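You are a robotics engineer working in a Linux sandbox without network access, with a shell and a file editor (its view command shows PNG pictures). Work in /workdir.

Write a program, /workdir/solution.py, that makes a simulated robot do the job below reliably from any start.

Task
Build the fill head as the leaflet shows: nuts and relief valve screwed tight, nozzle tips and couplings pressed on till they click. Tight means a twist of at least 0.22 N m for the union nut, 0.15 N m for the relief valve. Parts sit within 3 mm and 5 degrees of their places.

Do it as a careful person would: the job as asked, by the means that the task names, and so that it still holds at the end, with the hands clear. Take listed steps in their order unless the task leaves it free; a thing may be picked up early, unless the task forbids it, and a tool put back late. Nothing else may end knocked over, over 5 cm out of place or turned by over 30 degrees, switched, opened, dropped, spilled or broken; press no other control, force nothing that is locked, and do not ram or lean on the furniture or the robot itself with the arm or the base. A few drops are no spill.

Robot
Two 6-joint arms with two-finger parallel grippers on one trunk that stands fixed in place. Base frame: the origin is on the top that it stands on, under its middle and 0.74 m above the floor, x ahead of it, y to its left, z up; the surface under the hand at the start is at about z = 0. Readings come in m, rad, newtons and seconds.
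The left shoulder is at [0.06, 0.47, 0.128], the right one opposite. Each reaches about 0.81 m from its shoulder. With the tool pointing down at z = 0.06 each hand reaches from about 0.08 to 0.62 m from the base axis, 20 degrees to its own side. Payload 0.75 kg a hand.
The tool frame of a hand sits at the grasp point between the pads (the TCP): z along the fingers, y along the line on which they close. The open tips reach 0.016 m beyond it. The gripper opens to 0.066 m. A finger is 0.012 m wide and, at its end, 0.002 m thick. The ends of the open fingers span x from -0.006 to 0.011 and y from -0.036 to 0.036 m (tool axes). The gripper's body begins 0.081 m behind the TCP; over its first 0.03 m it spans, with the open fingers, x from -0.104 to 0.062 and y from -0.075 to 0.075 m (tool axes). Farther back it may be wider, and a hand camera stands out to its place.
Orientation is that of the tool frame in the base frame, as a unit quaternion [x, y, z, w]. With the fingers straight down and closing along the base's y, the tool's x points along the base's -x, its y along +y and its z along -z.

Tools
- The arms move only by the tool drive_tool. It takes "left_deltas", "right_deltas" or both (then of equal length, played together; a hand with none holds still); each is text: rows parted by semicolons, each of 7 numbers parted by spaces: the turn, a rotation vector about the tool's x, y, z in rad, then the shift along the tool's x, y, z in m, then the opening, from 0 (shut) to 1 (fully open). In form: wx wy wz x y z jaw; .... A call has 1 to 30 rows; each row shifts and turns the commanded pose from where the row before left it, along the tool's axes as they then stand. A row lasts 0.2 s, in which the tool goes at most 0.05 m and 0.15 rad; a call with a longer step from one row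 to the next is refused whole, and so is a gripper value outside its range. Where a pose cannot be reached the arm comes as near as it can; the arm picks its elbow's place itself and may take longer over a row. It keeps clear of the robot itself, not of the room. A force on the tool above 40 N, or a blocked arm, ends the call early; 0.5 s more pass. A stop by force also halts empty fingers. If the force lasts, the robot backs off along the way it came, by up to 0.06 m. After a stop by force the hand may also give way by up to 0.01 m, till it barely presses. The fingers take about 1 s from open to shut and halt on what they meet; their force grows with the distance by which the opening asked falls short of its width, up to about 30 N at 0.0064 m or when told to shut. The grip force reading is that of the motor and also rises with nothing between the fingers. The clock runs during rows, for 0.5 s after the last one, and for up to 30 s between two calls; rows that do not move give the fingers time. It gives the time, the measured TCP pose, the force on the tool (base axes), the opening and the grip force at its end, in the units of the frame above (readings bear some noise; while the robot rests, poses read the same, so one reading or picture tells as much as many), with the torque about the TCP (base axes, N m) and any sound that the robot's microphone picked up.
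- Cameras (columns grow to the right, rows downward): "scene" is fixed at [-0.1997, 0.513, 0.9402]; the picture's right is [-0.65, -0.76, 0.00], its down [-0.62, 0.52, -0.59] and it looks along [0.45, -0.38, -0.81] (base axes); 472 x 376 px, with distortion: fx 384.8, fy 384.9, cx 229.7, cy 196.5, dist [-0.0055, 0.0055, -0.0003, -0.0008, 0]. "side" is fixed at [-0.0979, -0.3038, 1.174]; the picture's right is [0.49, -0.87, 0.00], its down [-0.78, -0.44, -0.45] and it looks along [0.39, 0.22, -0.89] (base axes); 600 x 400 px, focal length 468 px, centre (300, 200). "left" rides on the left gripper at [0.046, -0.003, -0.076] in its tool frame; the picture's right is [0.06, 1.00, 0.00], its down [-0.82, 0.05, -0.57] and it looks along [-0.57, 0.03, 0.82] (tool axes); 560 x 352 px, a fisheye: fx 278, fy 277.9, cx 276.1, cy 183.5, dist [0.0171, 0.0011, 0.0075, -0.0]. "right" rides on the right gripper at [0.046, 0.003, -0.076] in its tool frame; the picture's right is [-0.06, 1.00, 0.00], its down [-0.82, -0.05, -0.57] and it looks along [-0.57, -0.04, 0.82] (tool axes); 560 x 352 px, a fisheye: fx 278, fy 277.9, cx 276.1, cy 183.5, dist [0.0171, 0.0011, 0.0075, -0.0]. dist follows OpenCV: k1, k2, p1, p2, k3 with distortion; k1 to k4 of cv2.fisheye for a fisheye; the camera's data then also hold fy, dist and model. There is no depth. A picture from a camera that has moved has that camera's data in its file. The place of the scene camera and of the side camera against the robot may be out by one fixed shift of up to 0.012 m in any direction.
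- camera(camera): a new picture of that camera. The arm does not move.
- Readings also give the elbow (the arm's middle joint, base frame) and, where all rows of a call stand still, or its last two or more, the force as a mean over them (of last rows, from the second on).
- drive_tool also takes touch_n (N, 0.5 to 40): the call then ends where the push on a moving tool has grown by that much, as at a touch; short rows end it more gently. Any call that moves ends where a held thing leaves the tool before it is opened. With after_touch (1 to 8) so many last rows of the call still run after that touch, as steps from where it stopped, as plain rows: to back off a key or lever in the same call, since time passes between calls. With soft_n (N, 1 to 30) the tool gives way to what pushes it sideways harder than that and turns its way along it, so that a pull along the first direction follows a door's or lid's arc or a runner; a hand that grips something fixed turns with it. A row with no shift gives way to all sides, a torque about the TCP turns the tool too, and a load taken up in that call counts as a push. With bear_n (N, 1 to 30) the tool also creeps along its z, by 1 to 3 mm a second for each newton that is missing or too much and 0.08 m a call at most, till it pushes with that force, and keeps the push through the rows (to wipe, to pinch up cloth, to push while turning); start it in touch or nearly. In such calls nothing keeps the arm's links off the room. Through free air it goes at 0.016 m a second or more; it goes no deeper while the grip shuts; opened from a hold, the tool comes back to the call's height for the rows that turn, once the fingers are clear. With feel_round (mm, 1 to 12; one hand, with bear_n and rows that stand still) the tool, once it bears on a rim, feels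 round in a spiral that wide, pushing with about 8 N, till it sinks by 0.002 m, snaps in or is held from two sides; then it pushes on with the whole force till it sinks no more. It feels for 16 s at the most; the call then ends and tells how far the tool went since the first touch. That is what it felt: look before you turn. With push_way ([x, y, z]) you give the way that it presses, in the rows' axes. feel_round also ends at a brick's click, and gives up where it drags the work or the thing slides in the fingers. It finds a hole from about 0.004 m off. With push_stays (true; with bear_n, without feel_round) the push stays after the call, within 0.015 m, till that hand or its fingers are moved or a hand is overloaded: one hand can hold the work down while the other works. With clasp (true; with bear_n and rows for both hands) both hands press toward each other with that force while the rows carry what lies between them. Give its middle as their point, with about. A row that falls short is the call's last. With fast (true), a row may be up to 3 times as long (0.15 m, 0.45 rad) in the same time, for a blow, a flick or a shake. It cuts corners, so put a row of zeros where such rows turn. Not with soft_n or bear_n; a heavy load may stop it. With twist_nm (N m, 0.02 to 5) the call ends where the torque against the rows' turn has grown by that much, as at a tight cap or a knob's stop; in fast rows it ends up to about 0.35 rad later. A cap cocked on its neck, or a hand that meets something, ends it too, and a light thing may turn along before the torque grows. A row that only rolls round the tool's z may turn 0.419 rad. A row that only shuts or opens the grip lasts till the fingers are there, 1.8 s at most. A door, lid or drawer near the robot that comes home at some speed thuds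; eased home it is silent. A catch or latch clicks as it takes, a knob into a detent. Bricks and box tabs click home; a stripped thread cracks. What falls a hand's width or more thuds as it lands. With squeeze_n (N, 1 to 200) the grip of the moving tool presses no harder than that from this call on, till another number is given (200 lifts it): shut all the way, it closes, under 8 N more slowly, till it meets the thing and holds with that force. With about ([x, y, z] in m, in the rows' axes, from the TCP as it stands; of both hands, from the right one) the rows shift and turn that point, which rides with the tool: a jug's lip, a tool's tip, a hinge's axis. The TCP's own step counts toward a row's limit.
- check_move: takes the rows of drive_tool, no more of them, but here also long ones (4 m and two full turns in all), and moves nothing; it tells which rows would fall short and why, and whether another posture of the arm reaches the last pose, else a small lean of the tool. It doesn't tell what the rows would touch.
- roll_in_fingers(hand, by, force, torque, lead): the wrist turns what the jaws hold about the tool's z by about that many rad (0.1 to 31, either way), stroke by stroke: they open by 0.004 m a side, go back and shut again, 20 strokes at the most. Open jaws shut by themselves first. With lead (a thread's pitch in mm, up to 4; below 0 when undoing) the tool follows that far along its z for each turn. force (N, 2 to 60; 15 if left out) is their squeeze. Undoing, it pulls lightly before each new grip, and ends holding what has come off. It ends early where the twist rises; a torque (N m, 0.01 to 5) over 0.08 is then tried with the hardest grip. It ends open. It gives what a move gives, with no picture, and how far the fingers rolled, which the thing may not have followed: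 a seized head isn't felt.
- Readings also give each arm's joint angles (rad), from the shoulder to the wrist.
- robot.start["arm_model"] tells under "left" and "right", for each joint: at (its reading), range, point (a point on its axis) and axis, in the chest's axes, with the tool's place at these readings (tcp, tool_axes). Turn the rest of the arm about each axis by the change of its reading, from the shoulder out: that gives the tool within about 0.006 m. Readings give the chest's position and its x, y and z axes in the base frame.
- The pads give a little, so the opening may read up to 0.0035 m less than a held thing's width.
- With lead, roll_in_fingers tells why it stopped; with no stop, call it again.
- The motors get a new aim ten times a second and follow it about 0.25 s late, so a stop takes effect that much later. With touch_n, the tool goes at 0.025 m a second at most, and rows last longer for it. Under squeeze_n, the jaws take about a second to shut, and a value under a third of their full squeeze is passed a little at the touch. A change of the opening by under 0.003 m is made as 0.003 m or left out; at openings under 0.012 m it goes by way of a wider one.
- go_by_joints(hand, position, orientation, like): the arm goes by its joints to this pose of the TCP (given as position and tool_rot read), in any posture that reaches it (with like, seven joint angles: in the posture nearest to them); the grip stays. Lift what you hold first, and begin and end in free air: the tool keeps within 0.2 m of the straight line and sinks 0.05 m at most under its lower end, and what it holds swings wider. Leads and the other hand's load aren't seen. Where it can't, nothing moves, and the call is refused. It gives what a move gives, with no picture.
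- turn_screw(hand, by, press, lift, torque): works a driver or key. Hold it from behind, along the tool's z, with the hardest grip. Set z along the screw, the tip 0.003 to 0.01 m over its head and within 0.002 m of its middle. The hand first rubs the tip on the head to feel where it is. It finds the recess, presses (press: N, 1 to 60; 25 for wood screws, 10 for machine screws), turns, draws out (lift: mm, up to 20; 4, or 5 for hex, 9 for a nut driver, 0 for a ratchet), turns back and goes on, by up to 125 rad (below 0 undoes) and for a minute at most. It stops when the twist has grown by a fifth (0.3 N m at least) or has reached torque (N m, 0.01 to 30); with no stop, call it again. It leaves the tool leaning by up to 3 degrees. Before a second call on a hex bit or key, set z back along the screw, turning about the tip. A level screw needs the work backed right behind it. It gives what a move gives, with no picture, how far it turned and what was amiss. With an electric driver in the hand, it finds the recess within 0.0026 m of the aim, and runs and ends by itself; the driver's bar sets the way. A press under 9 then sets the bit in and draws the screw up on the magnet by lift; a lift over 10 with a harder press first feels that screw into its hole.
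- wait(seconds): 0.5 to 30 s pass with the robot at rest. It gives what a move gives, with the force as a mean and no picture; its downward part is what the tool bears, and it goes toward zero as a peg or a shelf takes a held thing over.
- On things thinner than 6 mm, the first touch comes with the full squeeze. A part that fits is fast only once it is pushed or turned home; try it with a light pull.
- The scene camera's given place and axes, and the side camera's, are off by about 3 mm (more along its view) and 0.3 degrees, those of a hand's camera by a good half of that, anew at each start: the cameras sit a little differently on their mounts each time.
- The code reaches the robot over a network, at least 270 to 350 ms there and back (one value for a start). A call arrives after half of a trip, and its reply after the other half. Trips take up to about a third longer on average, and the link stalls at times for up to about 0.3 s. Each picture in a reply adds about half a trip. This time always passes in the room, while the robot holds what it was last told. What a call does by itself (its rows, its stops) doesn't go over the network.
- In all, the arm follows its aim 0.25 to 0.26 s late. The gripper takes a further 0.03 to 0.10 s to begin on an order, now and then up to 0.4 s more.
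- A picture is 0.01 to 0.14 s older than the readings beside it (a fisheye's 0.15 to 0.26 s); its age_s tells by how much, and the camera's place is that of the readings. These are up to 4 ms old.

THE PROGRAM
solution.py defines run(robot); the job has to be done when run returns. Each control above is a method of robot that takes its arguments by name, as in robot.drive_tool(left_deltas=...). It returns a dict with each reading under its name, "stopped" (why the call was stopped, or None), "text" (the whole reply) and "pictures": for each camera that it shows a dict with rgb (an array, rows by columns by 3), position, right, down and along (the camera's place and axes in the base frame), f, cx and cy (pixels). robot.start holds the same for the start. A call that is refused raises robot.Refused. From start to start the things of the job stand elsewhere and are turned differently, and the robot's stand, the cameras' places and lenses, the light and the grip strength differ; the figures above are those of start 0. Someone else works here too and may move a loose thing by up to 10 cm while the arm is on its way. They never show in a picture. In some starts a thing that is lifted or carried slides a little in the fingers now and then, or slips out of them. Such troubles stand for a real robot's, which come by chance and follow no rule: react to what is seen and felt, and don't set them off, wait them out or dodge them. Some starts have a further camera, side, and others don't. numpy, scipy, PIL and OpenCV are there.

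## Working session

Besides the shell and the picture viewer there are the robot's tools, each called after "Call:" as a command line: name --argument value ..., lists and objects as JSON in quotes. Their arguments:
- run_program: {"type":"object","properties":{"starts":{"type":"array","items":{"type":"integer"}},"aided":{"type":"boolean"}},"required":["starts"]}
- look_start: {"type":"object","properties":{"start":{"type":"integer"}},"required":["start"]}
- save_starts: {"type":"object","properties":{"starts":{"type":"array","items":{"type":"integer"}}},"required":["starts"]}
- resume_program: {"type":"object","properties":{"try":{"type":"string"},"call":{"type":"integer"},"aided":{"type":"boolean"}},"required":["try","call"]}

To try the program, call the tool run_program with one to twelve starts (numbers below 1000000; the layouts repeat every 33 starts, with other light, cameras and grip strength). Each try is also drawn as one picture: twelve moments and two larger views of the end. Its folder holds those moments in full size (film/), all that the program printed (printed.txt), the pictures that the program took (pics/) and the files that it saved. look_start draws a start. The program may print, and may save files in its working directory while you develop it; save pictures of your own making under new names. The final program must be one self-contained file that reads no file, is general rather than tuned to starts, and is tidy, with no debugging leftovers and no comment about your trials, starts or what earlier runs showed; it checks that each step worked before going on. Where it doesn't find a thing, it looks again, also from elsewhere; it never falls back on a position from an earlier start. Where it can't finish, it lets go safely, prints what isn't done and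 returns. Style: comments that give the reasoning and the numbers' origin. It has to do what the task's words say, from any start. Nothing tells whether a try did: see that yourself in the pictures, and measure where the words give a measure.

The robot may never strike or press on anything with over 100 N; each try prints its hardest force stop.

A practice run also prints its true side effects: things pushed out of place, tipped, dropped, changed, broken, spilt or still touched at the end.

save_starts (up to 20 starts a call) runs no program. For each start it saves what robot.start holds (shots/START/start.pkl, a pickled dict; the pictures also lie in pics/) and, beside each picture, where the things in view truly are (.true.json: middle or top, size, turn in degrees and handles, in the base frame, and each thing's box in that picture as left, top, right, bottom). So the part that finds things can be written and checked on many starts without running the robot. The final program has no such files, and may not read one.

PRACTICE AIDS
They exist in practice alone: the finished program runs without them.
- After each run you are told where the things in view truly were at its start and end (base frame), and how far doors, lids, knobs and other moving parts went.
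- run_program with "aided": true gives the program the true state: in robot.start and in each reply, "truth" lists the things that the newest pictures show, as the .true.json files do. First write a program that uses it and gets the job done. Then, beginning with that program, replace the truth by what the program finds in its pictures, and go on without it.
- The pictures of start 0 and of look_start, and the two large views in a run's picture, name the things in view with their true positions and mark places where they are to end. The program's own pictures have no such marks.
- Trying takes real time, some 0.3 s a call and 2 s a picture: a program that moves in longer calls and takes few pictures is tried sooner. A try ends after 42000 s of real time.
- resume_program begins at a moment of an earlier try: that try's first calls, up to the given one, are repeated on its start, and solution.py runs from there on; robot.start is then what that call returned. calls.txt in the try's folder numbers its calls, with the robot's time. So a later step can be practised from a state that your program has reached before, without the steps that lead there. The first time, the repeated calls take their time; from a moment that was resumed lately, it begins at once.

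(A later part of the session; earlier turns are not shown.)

```bash
cd /workdir; cat src/65_fitting.py src/70_job.py; cat x_dev.py off.py dv.py bv.py build.sh
```

```text
# --------------------------------------------------------------------------
# Screwing and pressing.
# --------------------------------------------------------------------------

# Spins about a seat: a stroke goes from first to last, and at entry the hand comes and goes.
Swing = namedtuple("Swing", "arm grip first last entry opening")


class Fitter(Hands):
    def turned(self, seat, grip, spin, height):
        """The tool's pose with this grip on a seat's part, at this spin and this height over the seat."""
        return self.seat_pose(seat, height) @ frame(rot_z(spin)) @ invert(grip)

    def swing(self, seat):
        """The longest clockwise stroke that a hand can make round a seat at ease.

        The palm would meet a tube's top, so a nut is gripped aslant, and the next tubes end the stroke.
        """
        kind, space, swings = seat.kind, Space(self.bodies([seat.part])), []
        opening, spins = kind.girth + 8 * MM, np.radians(np.arange(0, 720, 3))
        for arm, lean in product(self.arms, [0] if kind is VALVE else np.radians([-52, -45, -37, -30, 45, 52])):
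            # Straight over a part and on the tool's own axis, the roll joint alone turns it.
            grip = shifted(grip_for(kind, Style(lean))[0], -PAD * X * (lean == 0))

            def clear(spin, height):
                q = arm.joints_for(self.turned(seat, grip, spin, height), False)
                return q is not None and strain(q) < 2 and space.gap(arm, q, opening) > 3.5 * MM

            free = np.tile([clear(spin, 0) and clear(spin, seat.rest) for spin in spins[:len(spins) // 2]], 2)
            labels, count = label(free)
            for run in (spins[labels == k + 1] for k in range(count)):
                inside_out = sorted(run, key=lambda spin: abs(spin - run.mean()))
                entry = next((spin for spin in inside_out
                              if all(clear(spin, h) for h in np.linspace(0, seat.entry + 10 * MM, 5))), None)
                if entry is not None:
                    worst = max(strain(arm.joints_for(self.turned(seat, grip, spin, 0), False)) for spin in run)
                    swings.append((np.ptp(run) / (1 + worst), Swing(arm, grip, run[-1], run[0], entry, opening)))
        if not swings:
            raise Trouble("no hand can turn the " + seat.name)
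        return max(swings, key=lambda each: each[0])[1]

    def stroke(self, seat, swing, end, height, shut, row=0.13, **options):
        """Swing the hand round the seat to this spin, gripping or open, by this angle a row. Gives the angle."""
        arm, middle = swing.arm, (swing.first + swing.last) / 2

        def spin():
            return middle + wrap(heading((arm.tool(arm.aim) @ swing.grip)[:3, 0]) - middle)

        start = spin()
        path = [arm.joints_for(self.turned(seat, swing.grip, each, height))
                for each in np.linspace(start, end, 2 + int(abs(end - start) / row))[1:]]
        arm.jaw = 0 if shut else swing.opening / FULL_OPENING
        arm.follow([q for q in path if q is not None], free=not shut, squeeze_n=FULL_SQUEEZE, **options)
        return start - spin()

    def screw(self, seat):
        """Turn the part stroke by stroke until it is down on its seat and resists with its twist and more."""
        swing = self.swing(seat)
        arm, height = swing.arm, seat.rest
        self.open_to(arm, swing.opening)
        self.go_to(arm, self.turned(seat, swing.grip, swing.entry, seat.entry + 10 * MM))
        for level in (height + 15 * MM, height):
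            self.sight_manifold(arm)
            self.glide(arm, self.turned(seat, swing.grip, swing.entry, level))
        turned, seen_at, stops = 0, -np.inf, 0
        try:
            # Both threads take three turns and a bit; five leave room for slipping.
            while stops < 2:
                self.stroke(seat, swing, swing.first, height, False)
                if turned - seen_at > 2 or stops:
                    height, seen_at = np.clip(self.gauge(arm, seat), 0, seat.rest), turned
                if turned > 5 * 2 * np.pi:
                    raise Trouble("the " + seat.name + " doesn't get tight")
                arm.home_in(self.turned(seat, swing.grip, swing.first, height), PAD, 1.5 * MM)
                # After a stop at speed the hand swings back and may loosen the part, so the last stroke creeps.
                angle = self.stroke(seat, swing, swing.last, height - 1 * MM, True, 0.025 if stops else 0.13,
                                    twist_nm=seat.twist + 0.12)
                # A tight part stops that stroke at once: the pads and the wrist give by about 0.2 rad.
                turned, resisted = turned + angle, "torque" in (arm.reply["stopped"] or "")
                stops = resisted * (1 + stops * (angle < 0.4))
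        finally:
            self.stroke(seat, swing, swing.entry, height, False)
        self.gauge(arm, seat)
        self.back_out(arm)

    def push(self, arm, home, point):
        """Press down with a point of the tool, harder and harder, till the part clicks home (True).

        home is the tool's pose with the part seated. The joints are sent ahead by what they will
        give, so the push stays straight; it ends at the robot's own stop of 40 N.
        """
        for force in range(6, 43, 3):
            height = -arm.miss(home, point)[2]
            q = arm.joints_for(shifted(home, (height - 1 * MM) * Z))
            if arm.clicked or q is None or height < -3 * MM:
                break
            # A joint's friction acts against the load while the part sticks, and against the way down once it moves.
            give, down = arm.yielding(q, point), arm.joints_for(shifted(home, (height - 2 * MM) * Z))
            arm.aim, arm.direction = q, (np.sign(give) + np.sign(give if down is None else down - q)) / 2
            if not arm.follow([q], free=False, load=force * give):
                break
        self.glide(arm, shifted(home, -arm.miss(home, point)[2] * Z), free=False)
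        return arm.clicked

    def best_hold(self, seat, rise, lean_cost=0):
        """The best hold on a seat's part from which the hand can rise this far; another one next time."""
        station = self.seat_station(seat, Space(self.bodies([seat.part])), rise)
        holds = [hold for how in product(self.arms, STYLES) if (hold := station.hold(*how))]
        if not holds:
            raise Trouble("no hand can get at the " + seat.name)
        hold = min(holds, key=lambda hold: hold.cost + lean_cost * abs(hold.style.lean))
        self.failures[seat.kind, hold.arm, hold.style] += 0.2
        return hold

    def press(self, seat):
        """Press a part home with the fingertips on its shoulder, where they can't slide off it."""
        kind, tips = seat.kind, PAD + 6 * MM * Z
        hold = self.best_hold(seat, seat.rest + kind.length - kind.waist + 24 * MM, 10)
        arm, home = hold.arm, shifted(hold.tool, self.seat_pose(seat, kind.shoulder)[:3, 3] - apply(hold.tool, tips))
        near = shifted(home, (seat.rest + kind.length - kind.shoulder + 3 * MM) * Z)
        self.open_to(arm, 12 * MM)
        self.go_to(arm, shifted(near, 15 * MM * Z))
        for _ in range(2):
            self.sight_manifold(arm)
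            self.glide(arm, near)
        arm.home_in(near, tips)
        self.glide(arm, shifted(home, seat.rest * Z), step=7 * MM, free=False)
        arm.clicked = False
        clicked = self.push(arm, home, tips)
        self.back_out(arm)
        if clicked:
            seat.part.pose = self.seat_pose(seat)
        elif not self.inspect(seat):
            raise Trouble("the " + seat.name + " has come off")

    def inspect(self, seat):
        """Whether a look from close by shows a part on this seat."""
        rise = seat.entry + 30 * MM
        hold = self.best_hold(seat, rise)
        seat.part = seat.part or Part(seat.kind, self.seat_pose(seat, seat.rest), "fitted")
        self.open_to(hold.arm, hold.opening)
        self.go_to(hold.arm, shifted(hold.tool, rise * Z))
        self.sight_manifold(hold.arm)
        self.glide(hold.arm, shifted(hold.tool, 10 * MM * Z))
        try:
            self.gauge(hold.arm, seat)
        except Trouble:
            seat.part.state, seat.part = "lost", None
        self.back_out(hold.arm)
        if seat.part and seat.part not in self.parts:
            self.parts.append(seat.part)
        return seat.part is not None
# --------------------------------------------------------------------------
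# The job.
# --------------------------------------------------------------------------

class Job(Fitter):
    ATTEMPTS = 8

    def get_ready(self):
        for arm in self.arms:
            arm.synchronise()
        self.park(self.arms[1])
        for arm in self.arms:
            self.calibrate(arm)
            self.park(arm)
        self.survey()

    def bring(self, seat):
        """Bring a part to the seat, planning anew wherever it has been set down on the way."""
        for _ in range(6):
            part, (_, start, take, goal, give) = self.next_leg(seat)
            try:
                self.take(part, take, start.rise)
                if goal.seat is seat:
                    return self.fit(give, goal)
                self.put_down(give, goal)
            except Trouble:
                self.failures[part.shape, take.arm, take.style] += 1
                raise
        raise Trouble("the " + seat.kind.name + " gets no nearer to its seat")

    def fit(self, hold, station):
        arm, seat = hold.arm, station.seat
        arm.clicked = False
        self.insert(hold, station)
        seat.done = seat.pressed and self.push(arm, self.over(hold, 0), arm.grip[:3, 3])
        seat.part = self.let_go(hold, "fitted")
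        if seat.pressed:
            seat.part.pose = self.seat_pose(seat, seat.rest * (not seat.done))
        else:
            self.gauge(arm, seat)
        self.back_out(arm)

    def step(self, seat):
        if not seat.part:
            self.bring(seat)
        if seat.twist:
            self.screw(seat)
        elif seat.pressed and not seat.done:
            self.press(seat)
        # Heights are gauged to about 0.5 mm, and the task allows 3 mm.
        if self.seat_height(seat) > 2 * MM:
            raise Trouble("the " + seat.name + " is stuck above its seat")
        seat.part.pose, seat.done = self.seat_pose(seat), True

    def clear_hands(self):
        """Get both hands out of the work and empty, setting down what they hold."""
        for arm in self.arms:
            self.back_out(arm)
            if arm.held:
                style = arm.style if arm.style.share else Style(np.arctan2(arm.grip[0, 2], -arm.grip[2, 2]))
                stops = self.stops(arm.held, Space(self.bodies([arm.held])), [*arm.held.shape.rests, 0])
                stop = next((stop for stop in stops if stop.hold(arm, style)), None)
                if not stop:
                    raise Trouble("no place to set the " + arm.held.shape.name + " down")
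                self.put_down(stop.hold(arm, style), stop)

    def recover(self, seat):
        """Find out how things stand after a step has gone wrong."""
        self.clear_hands()
        self.parts = [part for part in self.parts if part.state != "lost"]
        if not (seat.begun and (seat.part or seat.kind in self.missing()) and self.inspect(seat)):
            seat.begun = False
            self.survey()

    def assemble(self):
        for seat in self.seats:
            for attempt in range(self.ATTEMPTS):
                try:
                    if attempt:
                        self.recover(seat)
                    self.step(seat)
                    break
                except Trouble as trouble:
                    print(f"{seat.name}: {trouble}")
            else:
                return

    def finish(self):
        for _ in range(3):
            try:
                self.clear_hands()
                for arm in self.arms:
                    self.park(arm)
                return
            except Trouble as trouble:
                print(trouble)


def run(robot):
    job = Job(robot)
    try:
        job.get_ready()
        job.assemble()
    except (Trouble, robot.Refused) as trouble:
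        print(trouble)
    job.finish()
    left = [seat.name for seat in job.seats if not seat.done]
    print("Not done: " + ", ".join(left) if left else "The fill head is complete.")
import pickle, time, os, glob, traceback
np.set_printoptions(linewidth=200, suppress=True, precision=1)
LOG, MOVES, TR = [], [], open('trace.txt', 'w', buffering=1)
def tr(*a): print(*a, file=TR)
def keep(view, arm, tag, **more):
    LOG.append(dict(tag=tag, side=arm.side, file=os.path.abspath('views/%04d.png' % len(LOG)), pose=view.pose, mount=view.mount,
                    width=arm.width, focal=view.focal, centre=view.centre, bend=view.bend, q=arm.q, n=arm.robot.n, tint=getattr(arm, 'table_tint', None),
                    kind=arm.held and arm.held.shape.name, grip=getattr(arm, 'grip', None), fits=[], **more))
    os.makedirs('views', exist_ok=True); cv2.imwrite(LOG[-1]['file'], view.rgb.astype(np.uint8))
    view.entry = LOG[-1]; view.index = len(LOG) - 1
class Proxy:
    def __init__(self, robot, n=0): self.r, self.n, self.start, self.Refused = robot, n, robot.start, robot.Refused
    def __getattr__(self, name):
        f = getattr(self.r, name)
        def call(**k):
            self.n += 1
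            return f(**k)
        return call
def checkpoint(cell, tag):
    cell.ck = 1
    names = {id(v): k for k, v in globals().items() if isinstance(v, (type, Turned, Box, Hull)) or type(v).__name__ == 'Kind'}
    class P(pickle.Pickler):
        def persistent_id(self, o): return 'ROBOT' if isinstance(o, Proxy) else names.get(id(o))
    with open('ck_%04d_%s.pkl' % (cell.robot.n, tag.replace(' ', '_')), 'wb') as f: P(f).dump(cell)
    tr('=== checkpoint', cell.robot.n, tag)
def restore(robot, run, n):
    robot.n = n
    class U(pickle.Unpickler):
        def persistent_load(self, k): return robot if k == 'ROBOT' else globals()[k]
    c = U(open(glob.glob('/workdir/runs/%s/ck_%04d_*' % (run, n))[0], 'rb')).load()
    c.__class__ = globals().get('Job', Fitter)
    if not hasattr(c, 'seats'): c.seats = leaflet_steps()
    for s, new in zip(c.seats, leaflet_steps()): s.__dict__.update({k: v for k, v in new.__dict__.items() if k not in ('part', 'done', 'begun') or k not in s.__dict__})
    for a in c.arms:
        a.jaw_sent = a.jaw
        for k, v in dict(thrust=0, above=None, opening=FULL_OPENING, clicked=False, grip=None, style=Style(0)).items(): a.__dict__.setdefault(k, v)
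    c.failures = Counter()
    for k, v in dict(failures=Counter(), rng=np.random.default_rng(0)).items(): c.__dict__.setdefault(k, v)
    for p in c.parts: p.state = p.state.replace('racked', 'loose')
    for s in c.seats: s.done = s.done or bool(s.part and 'ck' not in c.__dict__)
    return c
def dump(cell):
    pickle.dump(dict(log=LOG, manifold=cell.manifold, moves=MOVES), open('log.pkl', 'wb'))
def extra(r):
    return ' '.join(l for l in r['text'].split('\n') if not l.startswith(('t:', 'left_', 'right_', 'chest', 'left joints', 'right joints')))[:700]
_send = Arm.send
def _logged_send(self, commands, **k):
    q0, c0 = self.q, self.command; ok = None
    try: ok = _send(self, commands, **k)
    finally: _log_move(self, q0, c0, ok)
    return ok
def _log_move(self, q0, c0, ok):
    t = self.tool()[:3, 3]
    MOVES.append(dict(side=self.side, q0=q0, c0=c0, q=self.q, c=self.command, aim=self.aim, d=self.direction, n=self.robot.n, w=self.width, ok=ok))
    tr('  %d %.0fs %s' % (self.robot.n, self.reply['t'], self.side[0]), np.round(t * 1e3).astype(int), 'off', (t - self.tool(self.aim)[:3, 3]) * 1e3, 'w%.1f g%.0f F' % (self.width * 1e3, self.reply[self.side + '_grip_force']), np.round(self.reply.get(self.side + '_mean force', self.reply[self.side + '_force'])).astype(int), 'Mz %.2f' % self.reply[self.side + '_moment'][2], extra(self.reply))
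Arm.send = _logged_send
_look = Arm.look
def _logged_look(self):
    v = _look(self); keep(v, self, ''); return v
Arm.look = _logged_look
_fit = Fit.__init__
def _logged_fit(self, view, *a, **k):
    _fit(self, view, *a, **k)
    import sys; who = sys._getframe(1).f_code.co_qualname.replace('.<locals>.<genexpr>', '').split('.')[-1]
    if hasattr(view, 'entry'):
        view.entry['fits'].append((who, getattr(self, 'samples', None), self.guess, self.pose))
        if Fit.quiet is not None: return Fit.quiet.append(self)
        d = view.pose[:3, :3] @ (self.pose - self.guess)[:3]
        tr('    v%d %s n%d sh%.2f q%.2f' % (view.index, who, self.matched, self.share, self.quality), 'd', d[:, 3] * 1e3, 'ax', np.degrees(d[:, 2]))
Fit.__init__ = _logged_fit
_held = Hands.sight_held
def _logged_held(self, arm, view, *a):
    g = arm.grip.copy(); Fit.quiet = []; _held(self, arm, view, *a); f = Fit.quiet; Fit.quiet = None
    pad = apply(invert(g), PAD)
    tr('    v%d held n%d q%.2f/%.2f' % (view.index, f[0].matched, f[0].quality, f[1].quality), *(['pad', (apply(arm.grip, pad) - PAD) * 1e3, 'lean %.1f' % np.degrees(to_twist(arm.grip @ invert(g))[1])] if (g != arm.grip).any() else []), 'SLID' * int(f[1].quality > f[0].quality + 0.15))
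Hands.sight_held = _logged_held; Fit.quiet = None

_gauge = Hands.gauge
def _logged_gauge(self, arm, seat, *a):
    h = _gauge(self, arm, seat, *a); p = seat.part.pose
    tr('GAUGE', seat.name, (p - self.seat_pose(seat))[:3, 3] * 1e3, 'ax', np.degrees(p[:2, 2])); return h
Hands.gauge = _logged_gauge

def lean_of(h): return '%d' % round(np.degrees(h.style.lean)) + ('/%d/%.1f' % (np.degrees(h.style.skew), h.style.share) if h.style.share else '')
def wrap_method(cls, name, before=None, after=None):
    f = getattr(cls, name)
    def g(self, *a, **k):
        if before: before(self, *a, **k)
        r = f(self, *a, **k)
        if after: after(self, r, *a, **k)
        return r
    setattr(cls, name, g)
import resource
def stamp(c): return '%d %.0fs cpu %.0f mem %d' % (c.robot.n, max(a.reply['t'] for a in c.arms), time.process_time(), resource.getrusage(resource.RUSAGE_SELF).ru_maxrss / 1024)
def show_stock(c, r, views):
    tr('STOCK', stamp(c), 'views %d..%d' % (views[0].index, views[-1].index), 'missing', [k.name for k in c.missing()], 'rack', len(c.rack), 'leaflet', len(c.leaflet))
    for p in c.parts:
        if p.state != 'fitted': tr('   part', p.shape.name, np.round(p.middle() * 1e3), 'tilt %.0f shade %.2f' % (np.degrees(np.arccos(p.pose[2, 2].clip(-1, 1))), p.shade))
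def show_way(c, way, part, seat):
    tr('WAY', seat.name, np.round(part.middle() * 1e3), 'NONE' if not way else ' > '.join('%s%s(%.1f+%.1f)' % (l.take.arm.side[0], lean_of(l.take), l.take.cost, l.give.cost) for l in way))
def show_swing(c, s, seat): tr('SWING', s.arm.side, 'lean %.0f' % np.degrees(np.arctan2(s.grip[0, 2], -s.grip[2, 2])), np.degrees([s.first, s.last, s.entry]))
def step_done(c, r, seat):
    tr('DONE', seat.name, stamp(c)); checkpoint(c, seat.name); dump(c)
wrap_method(Job, 'take_stock', after=show_stock)
wrap_method(Job, 'way', after=show_way)
wrap_method(Job, 'clearing', after=lambda c, r, p: tr('WAY clearing', r[1] and (r[0].shape.name, r[1].take.arm.side, lean_of(r[1].take), '%.1f' % r[1].take.cost, np.round(r[1].goal.pose[:2, 3] * 1e3))))
wrap_method(Job, 'swing', after=show_swing)
wrap_method(Job, 'step', after=step_done)
wrap_method(Job, 'get_ready', after=lambda c, r: (checkpoint(c, 'survey'), dump(c)))
wrap_method(Job, 'recover', before=lambda c, seat: checkpoint(c, 'trouble'))
wrap_method(Job, 'push', after=lambda c, r, *a: tr('PUSH clicked', r))
wrap_method(Job, 'inspect', after=lambda c, r, *a: tr('INSPECT', r))
wrap_method(Job, 'sink', after=lambda c, r, hold, h, *a: tr('SINK', hold.arm.held.shape.name, r, '%.1f of %.1f F%.0f' % (c.height(hold) * 1e3, h * 1e3, hold.arm.thrust)))
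JOBS = []
wrap_method(Job, '__init__', after=lambda c, r, robot: JOBS.append(c))
_trouble = Trouble.__init__
def _logged_trouble(self, text):
    import sys; f = sys._getframe(1); names = []
    while f and len(names) < 9:
        if f.f_code.co_name not in ('g', '_logged_send', '_logged_gauge'): names.append(f.f_code.co_name)
        f = f.f_back
    _trouble(self, text); tr('TROUBLE', text, '<', ' '.join(names[:5]))
Trouble.__init__ = _logged_trouble
_run = run
def run(robot):
    try: _run(Proxy(robot))
    finally: dump(JOBS[0])
def resumed(robot, run, n, seats=None, recover=False):
    job = restore(Proxy(robot), run, n); everything = job.seats
    try:
        todo = [job.seats[i] for i in seats] if seats else [s for s in job.seats if not s.done]
        for seat in todo:
            for attempt in range(4):
                try:
                    if attempt or recover: job.recover(seat); recover = False
                    job.step(seat); break
                except Trouble as e: print(seat.name, e)
            else: break
        job.finish()
    finally: dump(job)
# offline: restore a checkpoint without a robot
from dv import *
import lib,glob
class Dummy: n=0
def load(run,n=None):
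    class U(pickle.Unpickler):
        def persistent_load(self,k): return Dummy() if k=='ROBOT' else getattr(lib,k)
        def find_class(self,m,k): return getattr(lib,k) if m in('<run_path>','__main__') else super().find_class(m,k)
    f=sorted(glob.glob('runs/%s/ck_%s*'%(run,'' if n is None else '*'+n if isinstance(n,str) else '%04d'%n)))[-1 if n is None else 0]
    c=U(open(f,'rb')).load(); c.__class__=Job; c.__dict__.setdefault('failures',Counter()); return c
def views(run): return pickle.load(open('runs/%s/log.pkl'%run,'rb'))['log']
def lean_of(h): return '%d' % round(np.degrees(h.style.lean)) + ('/%d/%.1f' % (np.degrees(h.style.skew), h.style.share) if h.style.share else '')
def sh(c,st):
    t=time.time(); o=[]
    for arm in c.arms:
        o.append(arm.side[0]+': '+' '.join('%s(%.1f,az%d)'%(lean_of(h),h.cost,np.degrees(heading(h.tool[:3,2]+1e-3*-h.tool[:3,0]))) for l in sorted(STYLES) if (h:=st.hold(arm,l))))
    print('   ',*o,'%.1fs'%(time.time()-t))
def ws(way): return 'NONE' if not way else ' > '.join('%s%s(%.1f+%.1f)%s'%(l.take.arm.side[0],lean_of(l.take),l.take.cost,l.give.cost,'' if l is way[-1] else '@'+(l.goal.seat.name[-1] if l.goal.seat else '%.2f,%.2f'%tuple(l.goal.pose[:2,3]))) for l in way)
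def dry(c,show=lambda w:True):
    for seat in c.seats:
        if seat.done: continue
        t=time.time(); cand=c.candidates(seat); note=''
        if not cand: print('  ',seat.name,'no candidate'); continue
        for k in range(3):
            p,w=next(((p,w) for p in cand if (w:=c.way(p,seat))),(cand[0],None))
            if w: break
            try: b,leg=c.next_leg(seat)
            except Trouble: break
            note+=' CLEAR %s %s %s;'%(b.shape.name,np.round(b.middle()*1e3),ws([leg])); b.pose=leg.goal.pose
        if not w or note or show(w): print('  ',seat.name,note,np.round(p.middle()*1e3),ws(w),'%.1fs'%(time.time()-t))
        p.pose,p.state,seat.part=c.seat_pose(seat),'fitted',p
from lib import *
import pickle,util,time,sys
np.set_printoptions(linewidth=200,suppress=True,precision=2)
def pic(e): return cv2.imdecode(e['png'],1) if 'png' in e else cv2.imread(e['file'])
def mkview(e):
    rgb=pic(e)
    v=View(dict(rgb=rgb,f=e['focal'][0],fy=e['focal'][1],cx=e['centre'][0],cy=e['centre'][1],dist=e['bend'][:-1][::-1]),e['pose'],e['mount'],e['width'],e.get('tint'))
    v.e=e; return v
def dots(im,uv,c,r=0,k=1):
    for p in uv:
        p=(int(round((p[0]+.5)*k-.5)),int(round((p[1]+.5)*k-.5))); cv2.circle(im,p,r,c,-1)
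    return im
def rect(v,o,ex,ey,xr,yr,k=6,ticks=True):
    """picture resampled on the plane o+x*ex+y*ey (mm ranges), k px/mm, y up"""
    x,y=np.meshgrid(np.arange(xr[0],xr[1],1/k),np.arange(yr[1],yr[0],-1/k))
    uv=v.pixels(o+(x[...,None]*ex+y[...,None]*ey)*1e-3).astype(np.float32)
    im=np.clip(cv2.remap(v.rgb,uv,None,cv2.INTER_CUBIC),0,255).astype(np.uint8)
    if ticks:
        for a in range(-200,200,5):
            for b in range(-200,200,5):
                u,w=int((a-xr[0])*k),int((yr[1]-b)*k)
                if 0<=u<im.shape[1]-1 and 0<=w<im.shape[0]-1: im[w:w+2,u:u+2]=(255,0,255) if a%10 or b%10 else (255,255,0) if a and b else (255,0,0)
    return im
# bv.py RUN:a:b:x,y,z ... -> crops round a point in the best survey views
from off import *
def crops(spec,n=6,R=45,size=260):
    run,a,b,p=spec.split(':'); p=np.array(eval(p))*1e-3; L=views(run); V=[mkview(L[i]) for i in range(int(a),int(b)+1)]; out=[]
    for v in best_views(V,p,n)[::-1]:
        uv=v.pixels(p); k=size/2/R; M=np.array([[k,0,size/2-k*uv[0]],[0,k,size/2-k*uv[1]]])
        im=cv2.warpAffine(v.rgb,M,(size,size),flags=cv2.INTER_CUBIC).clip(0,255).astype(np.uint8); cv2.putText(im,'%s %d'%(run[-2:],int(a)+V.index(v)),(3,14),0,.5,(255,255,0),1); out.append(im)
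    return out
if __name__=='__main__': util.save('m',util.grid(sum((crops(s) for s in sys.argv[1:]),[]),6))
#!/bin/bash
# usage: build.sh [experiment.py]  -> solution.py (src + experiment) and lib.py (src only)
cd /workdir
python - "$@" <<'PY'
import glob,sys
t="\n\n".join(open(f).read().strip("\n")+"\n" for f in sorted(glob.glob("src/*.py")))
open("lib.py","w").write(t)
for f in sys.argv[1:]: t+="\n\n"+open(f).read()
open("solution.py","w").write(t)
PY
python -m py_compile solution.py
```

```bash
cd /workdir; cat src/40_arm.py; cat t26.py; cat ev.sh; ls runs; du -sh runs
```

```text
# --------------------------------------------------------------------------
# The arms. Joints: waist, shoulder, elbow, forearm roll, wrist pitch, tool roll.
# --------------------------------------------------------------------------

# Link lengths from robot.start["arm_model"].
UPPER_ARM, FOREARM, HAND = np.array([0.05955, 0, 0.3]), 0.3, 0.1997
# Inside the joints' ranges, and away from the stretched elbow and the straight wrist.
LOWEST = np.array([-2.95, -1.65, 0.37, -2.85, 0.25, -2.9])
HIGHEST = np.array([2.95, 1.21, 3.0, 2.85, 2.17, 2.9])
# N m / rad, from the readings of force against the joints' deflections.
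STIFFNESS = np.array([43, 265, 227, 10.4, 37, 10.4])
POINTING_DOWN = np.diag([-1.0, 1, -1])


class Trouble(Exception):
    """A step has not worked out; the text says how."""


def tool_turn(azimuth, tilt):
    """Fingers down, then raised by tilt towards the azimuth; the fisheye is then underneath."""
    return rot_z(azimuth) @ rot_y(-tilt) @ POINTING_DOWN


class Arm:
    """One arm: where its tool truly is, and how to get it to a pose in spite of friction.

    The readings differ from the truth by degrees. A Kalman filter, fed by pictures of the
    manifold, learns the reasons: joint offsets, sag under gravity, play in the forearm, the
    base's place and the camera's mount. A last part holds only near the latest picture.
    """

    OFFSETS, SAG, PLAY, BASE, MOUNT, LOCAL = (slice(0, 6), slice(6, 10), 10, slice(11, 14),
                                              slice(14, 20), slice(20, 26))
    LOCAL_SPREAD = spread(1e-3, 1.5e-3, 2e-3, 5e-3, 4e-3, 3e-3)

    def __init__(self, robot, side):
        self.robot, self.side = robot, side
        self.sign = 1 if side == "left" else -1
        self.shoulder = np.add(robot.start["arm_model"][side]["point"][1], robot.start["chest position"])
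        self.clicked = False
        self.read(robot.start)
        self.given_mount = invert(self.forward(self.q)) @ picture_pose(robot.start["pictures"][side])
        self.state = np.zeros(26)
        self.covariance = spread(0.02, 0.02, 0.025, 0.05, 0.05, 0.05, 1.5e-3, 3e-3, 0.01, 0.01, 0.01,
                                 0.008, 0.008, 0.005, *[0.003] * 3, *[0.002] * 3, *[0] * 6)
        self.covariance[self.LOCAL, self.LOCAL] = self.LOCAL_SPREAD
        self.last_look = self.q
        self.command, self.aim, self.direction = self.q, self.q, np.zeros(6)
        self.jaw = self.jaw_sent = 1.0
        self.held = self.grip = self.style = self.table_tint = None
        # The pose from which the hand last went down to its work, and its opening there.
        self.above, self.opening = None, FULL_OPENING

    # ---- kinematics

    def links(self, q):
        """The frames of upper arm, forearm, forearm's end and tool."""
        upper = frame(rot_z(q[0]) @ rot_y(q[1]), self.shoulder)
        fore = upper @ frame(rot_y(q[2]), UPPER_ARM)
        wrist = fore @ frame(rot_z(q[3]), FOREARM * Z)
        pitch = rot_y(q[4])
        return upper, fore, wrist, wrist @ frame(pitch @ rot_z(q[5]), HAND * pitch[:, 2])

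    def forward(self, q):
        return self.links(q)[3]

    def inverse(self, T):
        """The joints for a pose, with the wrist pitched down; None if it is out of reach."""
        wrist = T[:3, 3] - HAND * T[:3, 2] - self.shoulder
        upper, slant = norm(UPPER_ARM), np.arctan2(UPPER_ARM[0], UPPER_ARM[2])
        cosine = (wrist @ wrist - upper ** 2 - FOREARM ** 2) / (2 * upper * FOREARM)
        if abs(cosine) > 1:
            return None
        bend, waist = np.arccos(cosine), heading(wrist)
        lean = np.arctan2(norm(wrist[:2]), wrist[2]) - np.arctan2(FOREARM * np.sin(bend), upper + FOREARM * cosine)
        M = (rot_z(waist) @ rot_y(lean + bend)).T @ T[:3, :3]
        return np.array([waist, lean - slant, bend + slant, np.arctan2(M[1, 2], M[0, 2]),
                         np.arccos(np.clip(M[2, 2], -1, 1)), np.arctan2(M[2, 1], -M[2, 0])])

    def gravity(self, q):
        """The torque of the arm's own weight on each joint; the masses (kg) are estimates."""
        upper, fore, wrist, tool = self.links(q)
        hand = 0.8 * (apply(tool, [-0.01, 0, -0.1]) - wrist[:3, 3])
        from_elbow = hand + 0.8 * FOREARM * fore[:3, 2] + 0.73 * 0.187 * fore[:3, 2]
        from_shoulder = from_elbow + upper[:3, :3] @ (1.53 * UPPER_ARM + 0.79 * 0.207 * Z)
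        moments = np.array([from_shoulder, from_elbow, hand, hand])
        axes = np.array([upper[:3, 1], upper[:3, 1], fore[:3, 2], wrist[:3, 1]])
        return np.r_[0, 9.81 * (moments[:, 0] * axes[:, 1] - moments[:, 1] * axes[:, 0]), 0]

    # ---- the true pose

    def nearness(self, q):
        return np.exp(-norm(q - self.last_look) / 0.8)

    def error(self, q, state, torque):
        """True joints minus read ones."""
        error = state[self.OFFSETS] + state[self.LOCAL] * self.nearness(q) + np.r_[0, state[self.SAG], 0] * torque
        error[3] += state[self.PLAY] * np.tanh(torque[3] / 0.05)
        return error

    def tool(self, q=None):
        q = self.q if q is None else q
        return shifted(self.forward(q + self.error(q, self.state, self.gravity(q))), self.state[self.BASE])

    def mount(self):
        return self.given_mount @ from_twist(self.state[self.MOUNT])

    def joints_for(self, T, exact=True):
        """The readings at which the tool truly has this pose; None outside the safe ranges.

        Plans are made without exact, and keep some of the range for later corrections.
        """
        true = self.inverse(shifted(T, -self.state[self.BASE]))
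        if true is None:
            return None
        q = true - self.state[self.OFFSETS]
        for _ in range(2 if exact else 0):
            q = true - self.error(q, self.state, self.gravity(q))
        return q if np.minimum(q - LOWEST, HIGHEST - q).min() > (0 if exact else 0.05) else None

    def look(self):
        """A new picture. The camera's pose comes from the joints: the one sent with it is 1 to 2 mm out."""
        picture = self.robot.camera(camera=self.side)["pictures"][self.side]
        kept = self.nearness(self.q)
        self.state[self.LOCAL] *= kept
        self.covariance[self.LOCAL] *= kept
        self.covariance[:, self.LOCAL] *= kept
        self.covariance[self.LOCAL, self.LOCAL] += (1 - 0.95 * kept ** 2) * self.LOCAL_SPREAD
        self.last_look = self.q
        return View(picture, self.tool() @ self.mount(), self.mount(), self.width, self.table_tint)

    def sensitivity(self, model):
        """How the state moves a model at this pose in the picture, as a twist in its axes."""
        torque = self.gravity(self.q)

        def camera(state):
            tool = shifted(self.forward(self.q + self.error(self.q, state, torque)), state[self.BASE])
            return tool @ self.given_mount @ from_twist(state[self.MOUNT])

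        back = invert(model) @ camera(self.state)
        return np.array([to_twist(back @ invert(camera(self.state + 1e-5 * e)) @ model) / 1e-5
                         for e in np.eye(len(self.state))]).T

    def learn(self, sensitivity, fit):
        """Take in a fit whose guess and spread came from the state by this sensitivity."""
        gain = self.covariance @ sensitivity.T @ fit.prior
        self.state = self.state + gain @ fit.twist
        self.covariance = self.covariance - gain @ (np.linalg.inv(fit.prior) - fit.covariance) @ gain.T

    def learn_mount(self, view):
        """The open fingers show where the camera sits on the hand."""
        sensitivity = np.zeros((6, len(self.state)))
        sensitivity[:, self.MOUNT] = -carry_over(view.mount)
        covariance = sensitivity @ self.covariance @ sensitivity.T + spread(*[1e-3] * 3, *[0.15 * MM] * 3)
        edges = finger_edges(self.width)
        fit = Fit(view, invert(view.mount), covariance, lambda eye: edges, view.lit)
        if fit.share < 0.7:
            return False
        self.learn(sensitivity, fit)
        view.mount, view.pose = self.mount(), self.tool() @ self.mount()
        return True

    # ---- moving

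    def read(self, reply):
        self.reply = reply
        turn = Rotation.from_quat(reply[self.side + "_tool_rot"]).as_matrix()
        q = self.inverse(frame(turn, reply[self.side + "_position"]))
        self.q = self.joint_readings(reply) if q is None else q
        self.width, self.thrust = reply[self.side + "_gripper_width"], reply[self.side + "_force"][2]
        self.clicked |= bool(re.search("heard:.*(snap|click)", reply.get("text", "")))

    def joint_signs(self):
        """The left arm counts its waist and its two rolls the other way round."""
        return np.array([-self.sign, 1, 1, -self.sign, 1, -self.sign])

    def joint_readings(self, reply):
        return np.delete(reply[self.side + "_joint angles"], 2) * self.joint_signs()

    def lag(self, q, direction):
        """Command minus reading for joints that arrive in this direction (from measured steps)."""
        torque = self.gravity(q)
        sag = np.array([0, 3, 7.5, 0, 1, 0]) + np.array([0, 2.8, 0, 8, 5, 0]) * torque
        friction = np.array([2.2, 9.5, 7.5, 2.5, 3.3, 2.8]) + np.array([0, 1.35, 0, 0, 0, 0]) * abs(torque)
        return (direction * friction - sag) * 1e-3

    def yielding(self, q, point):
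        """How far (rad) the joints give when this point of the tool presses down with one newton."""
        heights = [apply(self.forward(q + 1e-5 * e), point)[2] for e in np.eye(6)]
        return (apply(self.forward(q), point)[2] - heights) / 1e-5 / STIFFNESS

    def synchronise(self):
        """Make the robot's commanded pose a known one: rows only tell changes."""
        command = self.q + self.lag(self.q, np.zeros(6))
        T = self.forward(command)
        self.read(self.robot.go_by_joints(
            hand=self.side, position=T[:3, 3].tolist(), orientation=Rotation.from_matrix(T[:3, :3]).as_quat().tolist(),
            like=np.insert(command * self.joint_signs(), 2, 0).tolist()))
        self.command, self.aim, self.direction = command, self.q, np.zeros(6)

    def send(self, commands, step=45 * MM, pause=1, **options):
        """Drive the commanded joints through these values, a row going one step at the most."""
        poses, last = [self.forward(self.command)], self.command
        for command in commands:
            count = 1
            while True:
                part = [self.forward(last + (command - last) * (k + 1) / count) for k in range(count)]
                rows = np.array([to_twist(invert(a) @ b) for a, b in zip(poses[-1:] + part, part)])
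                excess = max(norm(rows[:, :3]).max() / 0.14, norm(rows[:, 3:]).max() / step,
                             abs(command - last).max() / count / 0.2)
                if excess <= 1:
                    break
                count = max(count + 1, int(count * excess))
            poses, last = poses + part, command
        # A row that only changes the opening lasts till the fingers are there.
        rows = [np.zeros(6)] * int(self.jaw != self.jaw_sent)
        rows += [to_twist(invert(a) @ b) for a, b in zip(poses, poses[1:])] + [np.zeros(6)] * pause
        self.jaw_sent = self.jaw
        for first in range(0, len(rows), 30):
            text = ";".join(" ".join(f"{v:.7f}" for v in (*row, self.jaw)) for row in rows[first:first + 30])
            self.read(self.robot.drive_tool(**{self.side + "_deltas": text}, **options))
            barred = "out of reach" in self.reply["text"]
            if barred or self.reply["stopped"]:
                # A stop puts the command where the tool is, but keeps most of what held the arm up.
                self.command = self.q + 0.75 * self.lag(self.q, np.zeros(6))
                self.aim, self.direction = self.q, np.zeros(6)
                self.check_load()
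                if barred:
                    raise Trouble("the " + self.side + " arm would meet the robot's own body")
                return False
        self.command = last
        self.check_load()
        return True

    def check_load(self):
        if self.held and self.width < 3 * MM:
            part, self.held = self.held, None
            part.pose, part.state = self.tool() @ self.grip, "lost"
            raise Trouble("the " + part.shape.name + " has slipped out of the fingers")

    def follow(self, path, free=True, load=0, **options):
        """Bring the readings through these joint values; load is what the joints will give by.

        False if the robot stopped the move.
        """
        commands, travel = [], np.ptp([self.aim, *path], axis=0)
        if travel.max() > 0.8:      # in a long move, joints that stand still creep to their command
            self.direction = self.direction * (travel > 0.01)
        for q in path:
            self.direction = np.where(abs(q - self.aim) > 1.2e-3, np.sign(q - self.aim), self.direction)
            self.aim = q
            commands.append(q + self.lag(q, self.direction) + load)
        if not self.send(commands, **options):
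            return False
        if free:
            self.trim()
        return True

    def trim(self):
        """Book what a free move has left over as an error in the command, so the next makes up for it.

        The tool's place drifts slowly, so most of its error stays; its turn mostly scatters.
        """
        aimed, reached = self.forward(self.aim), self.forward(self.q)
        standing = self.inverse(frame(aimed[:3, :3], reached[:3, 3]))
        if standing is not None and norm(reached[:3, 3] - aimed[:3, 3]) < 16 * MM:
            self.command = self.command + 0.7 * (standing - self.aim) + 0.25 * (self.q - standing)

    def miss(self, T, point=(0, 0, 0)):
        """How far a point that rides with the tool is from where this pose would have it."""
        return apply(T, point) - apply(self.tool(), point)

    def home_in(self, T, point=(0, 0, 0), within=0.5 * MM):
        """Come down to the pose again until a point of the tool is that near its place, seen from above.

        Every joint backs off and arrives the way it will go on, so that friction acts alike each time.
        Arrivals still scatter, so a little more is allowed with each try.
        """
        for allowed in within + 0.1 * MM * np.arange(9):
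            q, above = self.joints_for(T), self.joints_for(shifted(T, 3 * MM * Z))
            if q is None or above is None or norm(self.miss(T, point) * [1, 1, 0.25]) < allowed:
                return
            onward = np.where(abs(q - above) > 0.4e-3, np.sign(q - above), np.where(self.direction < 0, -1, 1))
            back = q - onward * np.maximum(abs(q - above), [3e-3, 6e-3, 4e-3, 3e-3, 3e-3, 3e-3])
            self.follow([back, back, q])

    def set_jaw(self, width, **options):
        self.jaw = float(np.clip(width / FULL_OPENING, 0, 1))
        self.send([], **options)


# lying nut: clarity of the hypotheses
from off import *
def clar(body,views,others,n,shift=2.5*MM):
    yaw=.15; tot=cnt=0; out=[]
    for view in best_views(views,body.middle(),n):
        near=[b for b in others if b.distance(body.middle()[None])[0]<.12]
        fit=Fit(view,invert(view.pose)@body.pose,resting_spread(body.pose,body.middle(),shift,yaw),unhidden(body.edges,body.pose,near))
        tot+=fit.quality*fit.count; cnt+=fit.count
        if fit.share>.5 and fit.matched>=10: body.pose,shift,yaw=view.pose@fit.pose,min(shift,1.5*MM),min(yaw,.06)
    return tot/(cnt+10)
for run,ends,p in (('042_start14',[187,273],[(180,7),(182,-6)]),('042_start11',[841,878,914,950],[(196,76)]*4),('042_start10',[1424,1460,1496,1370],[(121,42)]*4)):
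    L=views(run); c=load(run,'dropped')
    for e,xy in zip(ends,p):
        V=[mkview(L[i]) for i in range(e-35,e+1)]; res=[]
        for rest,yaw in [(0,0),(np.pi,0)]+[(np.pi/2,y) for y in np.arange(12)*np.pi/6]:
            b=Part(NUT,NUT.resting(rest,yaw,np.array(xy)*1e-3)); v=clar(b,V,c.plate,int(sys.argv[1])); res.append((v,np.degrees(rest),np.degrees(heading(b.pose[:3,2]))))
        print(run,e,' '.join('%.2f@%d/%d'%r for r in sorted(res)[::-1][:6]),'|',' '.join('%.2f'%r[0] for r in res[:2]))
#!/bin/bash
# ev.sh RUN [pattern]: events only
grep -E "^(${2:-TROUBLE|DONE|STOCK|WAY|SWING|PUSH|INSPECT|GAUGE})" /workdir/runs/$1/trace.txt | sed -E 's/ +/ /g; s/\[ /[/g' | cut -c1-${W:-150}
003_start0
004_start0
004_start4
005_start0
005_start33
005_start66
006_start0
007_start0
008_start0
008_start1
008_start2
008_start3
009_start0
009_start1
009_start2
009_start3
010_start0
011_start0
012_start0
013_start0
014_start0
015_start0
016_start0
017_start0
018_start0
019_start0
020_start0
021_start0
022_start0
023_start0
024_start0
025_start0
026_start0
027_start0
028_start0
029_start0
030_start0
031_start0
032_start0
033_start0
034_start0
035_start0
036_start0
037_start0
038_start1
038_start2
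038_start3
038_start4
039_start3
039_start4
039_start5
039_start6
039_start7
039_start8
040_start7
041_start7
042_start10
042_start11
042_start12
042_start13
042_start14
042_start9
2.6G	runs
```

```bash
cd /workdir; for r in runs/038_* runs/039_*; do r=$(basename $r); echo == $r $(tail -1 runs/$r/printed.txt | cut -c1-80); ./ev.sh $r 'TROUBLE' | head -8; grep -c SLID runs/$r/trace.txt; done
```

```text
== 038_start1 The fill head is complete.
1
== 038_start2 The fill head is complete.
10
== 038_start3 Not done: relief valve, fill tube 4, fill tube 3, fill tube 2, fill tube 1, unio
TROUBLE the relief valve is not where it was < sight_loose take bring step assemble
TROUBLE the relief valve has slipped out of the fingers < check_load send follow travel go_to
TROUBLE there is no relief valve that a hand can bring < bring step assemble run run
TROUBLE there is no relief valve that a hand can bring < bring step assemble run run
TROUBLE there is no relief valve that a hand can bring < bring step assemble run run
TROUBLE there is no relief valve that a hand can bring < bring step assemble run run
TROUBLE there is no relief valve that a hand can bring < bring step assemble run run
TROUBLE there is no relief valve that a hand can bring < bring step assemble run run
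0
== 038_start4 Not done: can bell 1, nozzle tip 4, nozzle tip 3, nozzle tip 2, nozzle tip 1, gr
TROUBLE the union nut has slipped out of the fingers < check_load send follow glide take
TROUBLE the union nut has slipped out of the fingers < check_load send follow glide take
TROUBLE the union nut is not where it was < sight_loose take bring step assemble
TROUBLE no free way for the right arm < route travel go_to lay_down put_down
TROUBLE no free way for the right arm < route travel go_to lay_down put_down
TROUBLE no free way for the right arm < route travel go_to lay_down put_down
TROUBLE no free way for the right arm < route travel go_to lay_down put_down
TROUBLE no free way for the right arm < route travel go_to lay_down put_down
0
== 039_start3 Not done: nozzle tip 3, nozzle tip 2, nozzle tip 1, grey coupling on GAS, black
TROUBLE out of the right arm's reach < go_to press step assemble run
TROUBLE out of the right arm's reach < go_to press step assemble run
TROUBLE out of the right arm's reach < go_to press step assemble run
TROUBLE out of the right arm's reach < go_to press step assemble run
TROUBLE out of the right arm's reach < go_to press step assemble run
TROUBLE out of the right arm's reach < go_to press step assemble run
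TROUBLE out of the right arm's reach < go_to press step assemble run
TROUBLE out of the right arm's reach < go_to press step assemble run
0
== 039_start4 The fill head is complete.
TROUBLE the union nut has slipped out of the fingers < check_load send follow glide take
4
== 039_start5 The fill head is complete.
TROUBLE the coupling is not where it was < sight_loose lay_down put_down bring step
0
== 039_start6 The fill head is complete.
TROUBLE the union nut is not where it was < sight_loose take bring step assemble
TROUBLE the union nut has slipped out of the fingers < check_load send follow travel go_to
TROUBLE out of the right arm's reach < glide sink insert fit bring
TROUBLE the right arm would meet the robot's own body < send follow home_in take bring
TROUBLE the right arm would meet the robot's own body < send follow travel go_to take
TROUBLE the right arm would meet the robot's own body < send follow travel go_to take
TROUBLE the nozzle tip 1 is stuck above its seat < step assemble run run <module>
7
== 039_start7 The fill head is complete.
TROUBLE the grey coupling on GAS doesn't go on < insert fit bring step assemble
5
== 039_start8 Not done: union nut 1, can bell 4, can bell 3, can bell 2, can bell 1, nozzle ti
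TROUBLE the relief valve is not where it was < sight_loose take bring step assemble
TROUBLE the union nut has slipped out of the fingers < check_load send follow travel go_to
TROUBLE there is no union nut that a hand can bring < next_leg bring step assemble run
TROUBLE there is no union nut that a hand can bring < next_leg bring step assemble run
TROUBLE there is no union nut that a hand can bring < next_leg bring step assemble run
TROUBLE there is no union nut that a hand can bring < next_leg bring step assemble run
TROUBLE there is no union nut that a hand can bring < next_leg bring step assemble run
TROUBLE there is no union nut that a hand can bring < next_leg bring step assemble run
1
```

```bash
cd /workdir; for r in runs/038_* runs/039_*; do echo == $r; grep -E "SLID|^WAY|slipped" $r/trace.txt | awk '/^WAY/{w=$2" "$3" "$4; k++} /SLID|slipped/{print k, w, $0}' | sed -E 's/ +/ /g' | cut -c1-120; done
```

```text
== runs/038_start1
20 nozzle tip 2 v186 held n26 q0.31/0.46 pad [-0.9 0.1 1.7] lean -0.0 SLID
== runs/038_start2
27 grey coupling on v218 held n19 q0.16/0.40 SLID
27 grey coupling on v219 held n15 q0.15/0.40 SLID
27 grey coupling on v220 held n19 q0.13/0.39 SLID
27 grey coupling on v221 held n19 q0.14/0.39 SLID
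27 grey coupling on v222 held n13 q0.15/0.38 SLID
27 grey coupling on v223 held n16 q0.14/0.38 SLID
27 grey coupling on v224 held n19 q0.15/0.35 SLID
27 grey coupling on v225 held n16 q0.15/0.38 SLID
27 grey coupling on v226 held n21 q0.16/0.38 SLID
29 black coupling on v235 held n65 q0.42/0.58 pad [ 0.1 0. -0.1] lean -1.0 SLID
== runs/038_start3
3 relief valve [178. TROUBLE the relief valve has slipped out of the fingers < check_load send follow travel go_to
== runs/038_start4
6 union nut 4 TROUBLE the union nut has slipped out of the fingers < check_load send follow glide take
8 union nut 3 TROUBLE the union nut has slipped out of the fingers < check_load send follow glide take
== runs/039_start3
== runs/039_start4
5 fill tube 1 v75 held n72 q0.46/0.71 pad [ 2.5 0.1 11.2] lean -0.3 SLID
6 union nut 4 TROUBLE the union nut has slipped out of the fingers < check_load send follow glide take
10 union nut 1 v165 held n5 q0.10/0.81 pad [ 1.4 -0. 3.5] lean 0.9 SLID
17 nozzle tip 4 v206 held n29 q0.36/0.58 pad [-0.5 -0.2 1.3] lean 1.9 SLID
19 nozzle tip 4 v217 held n15 q0.25/0.58 pad [-0. 0.1 1.5] lean -4.8 SLID
== runs/039_start5
== runs/039_start6
10 union nut 1 TROUBLE the union nut has slipped out of the fingers < check_load send follow travel go_to
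11 union nut 1 v206 held n10 q0.12/0.31 SLID
11 union nut 1 v207 held n10 q0.12/0.38 pad [1.5 0. 4. ] lean -6.6 SLID
11 union nut 1 v208 held n25 q0.32/0.65 pad [ 0.9 -0. -0.1] lean 8.3 SLID
15 can bell 1 v239 held n44 q0.22/0.72 pad [-0.1 0. -0.1] lean -11.9 SLID
17 nozzle tip 4 v283 held n21 q0.25/0.47 pad [-0.9 0.1 2. ] lean 2.1 SLID
33 grey coupling on v448 held n10 q0.12/0.35 pad [ 6.6 0.5 -3.7] lean 2.1 SLID
39 black coupling on v471 held n63 q0.36/0.54 pad [0.2 0.1 0.9] lean 0.1 SLID
== runs/039_start7
27 grey coupling on v231 held n53 q0.33/0.51 pad [-0.2 0.1 -0.2] lean -2.0 SLID
27 grey coupling on v236 held n32 q0.22/0.49 pad [-0. -0. -0.2] lean -3.9 SLID
27 grey coupling on v239 held n27 q0.23/0.45 pad [-2.7 -0.5 -1. ] lean -12.0 SLID
27 grey coupling on v242 held n14 q0.13/0.68 pad [2.9 0.4 0.3] lean -1.0 SLID
28 grey coupling on v284 held n57 q0.36/0.71 pad [ 0.2 0. -1. ] lean 2.6 SLID
== runs/039_start8
3 fill tube 4 v100 held n98 q0.48/0.70 pad [-0.1 0.1 2. ] lean 0.3 SLID
9 union nut 2 TROUBLE the union nut has slipped out of the fingers < check_load send follow travel go_to
```

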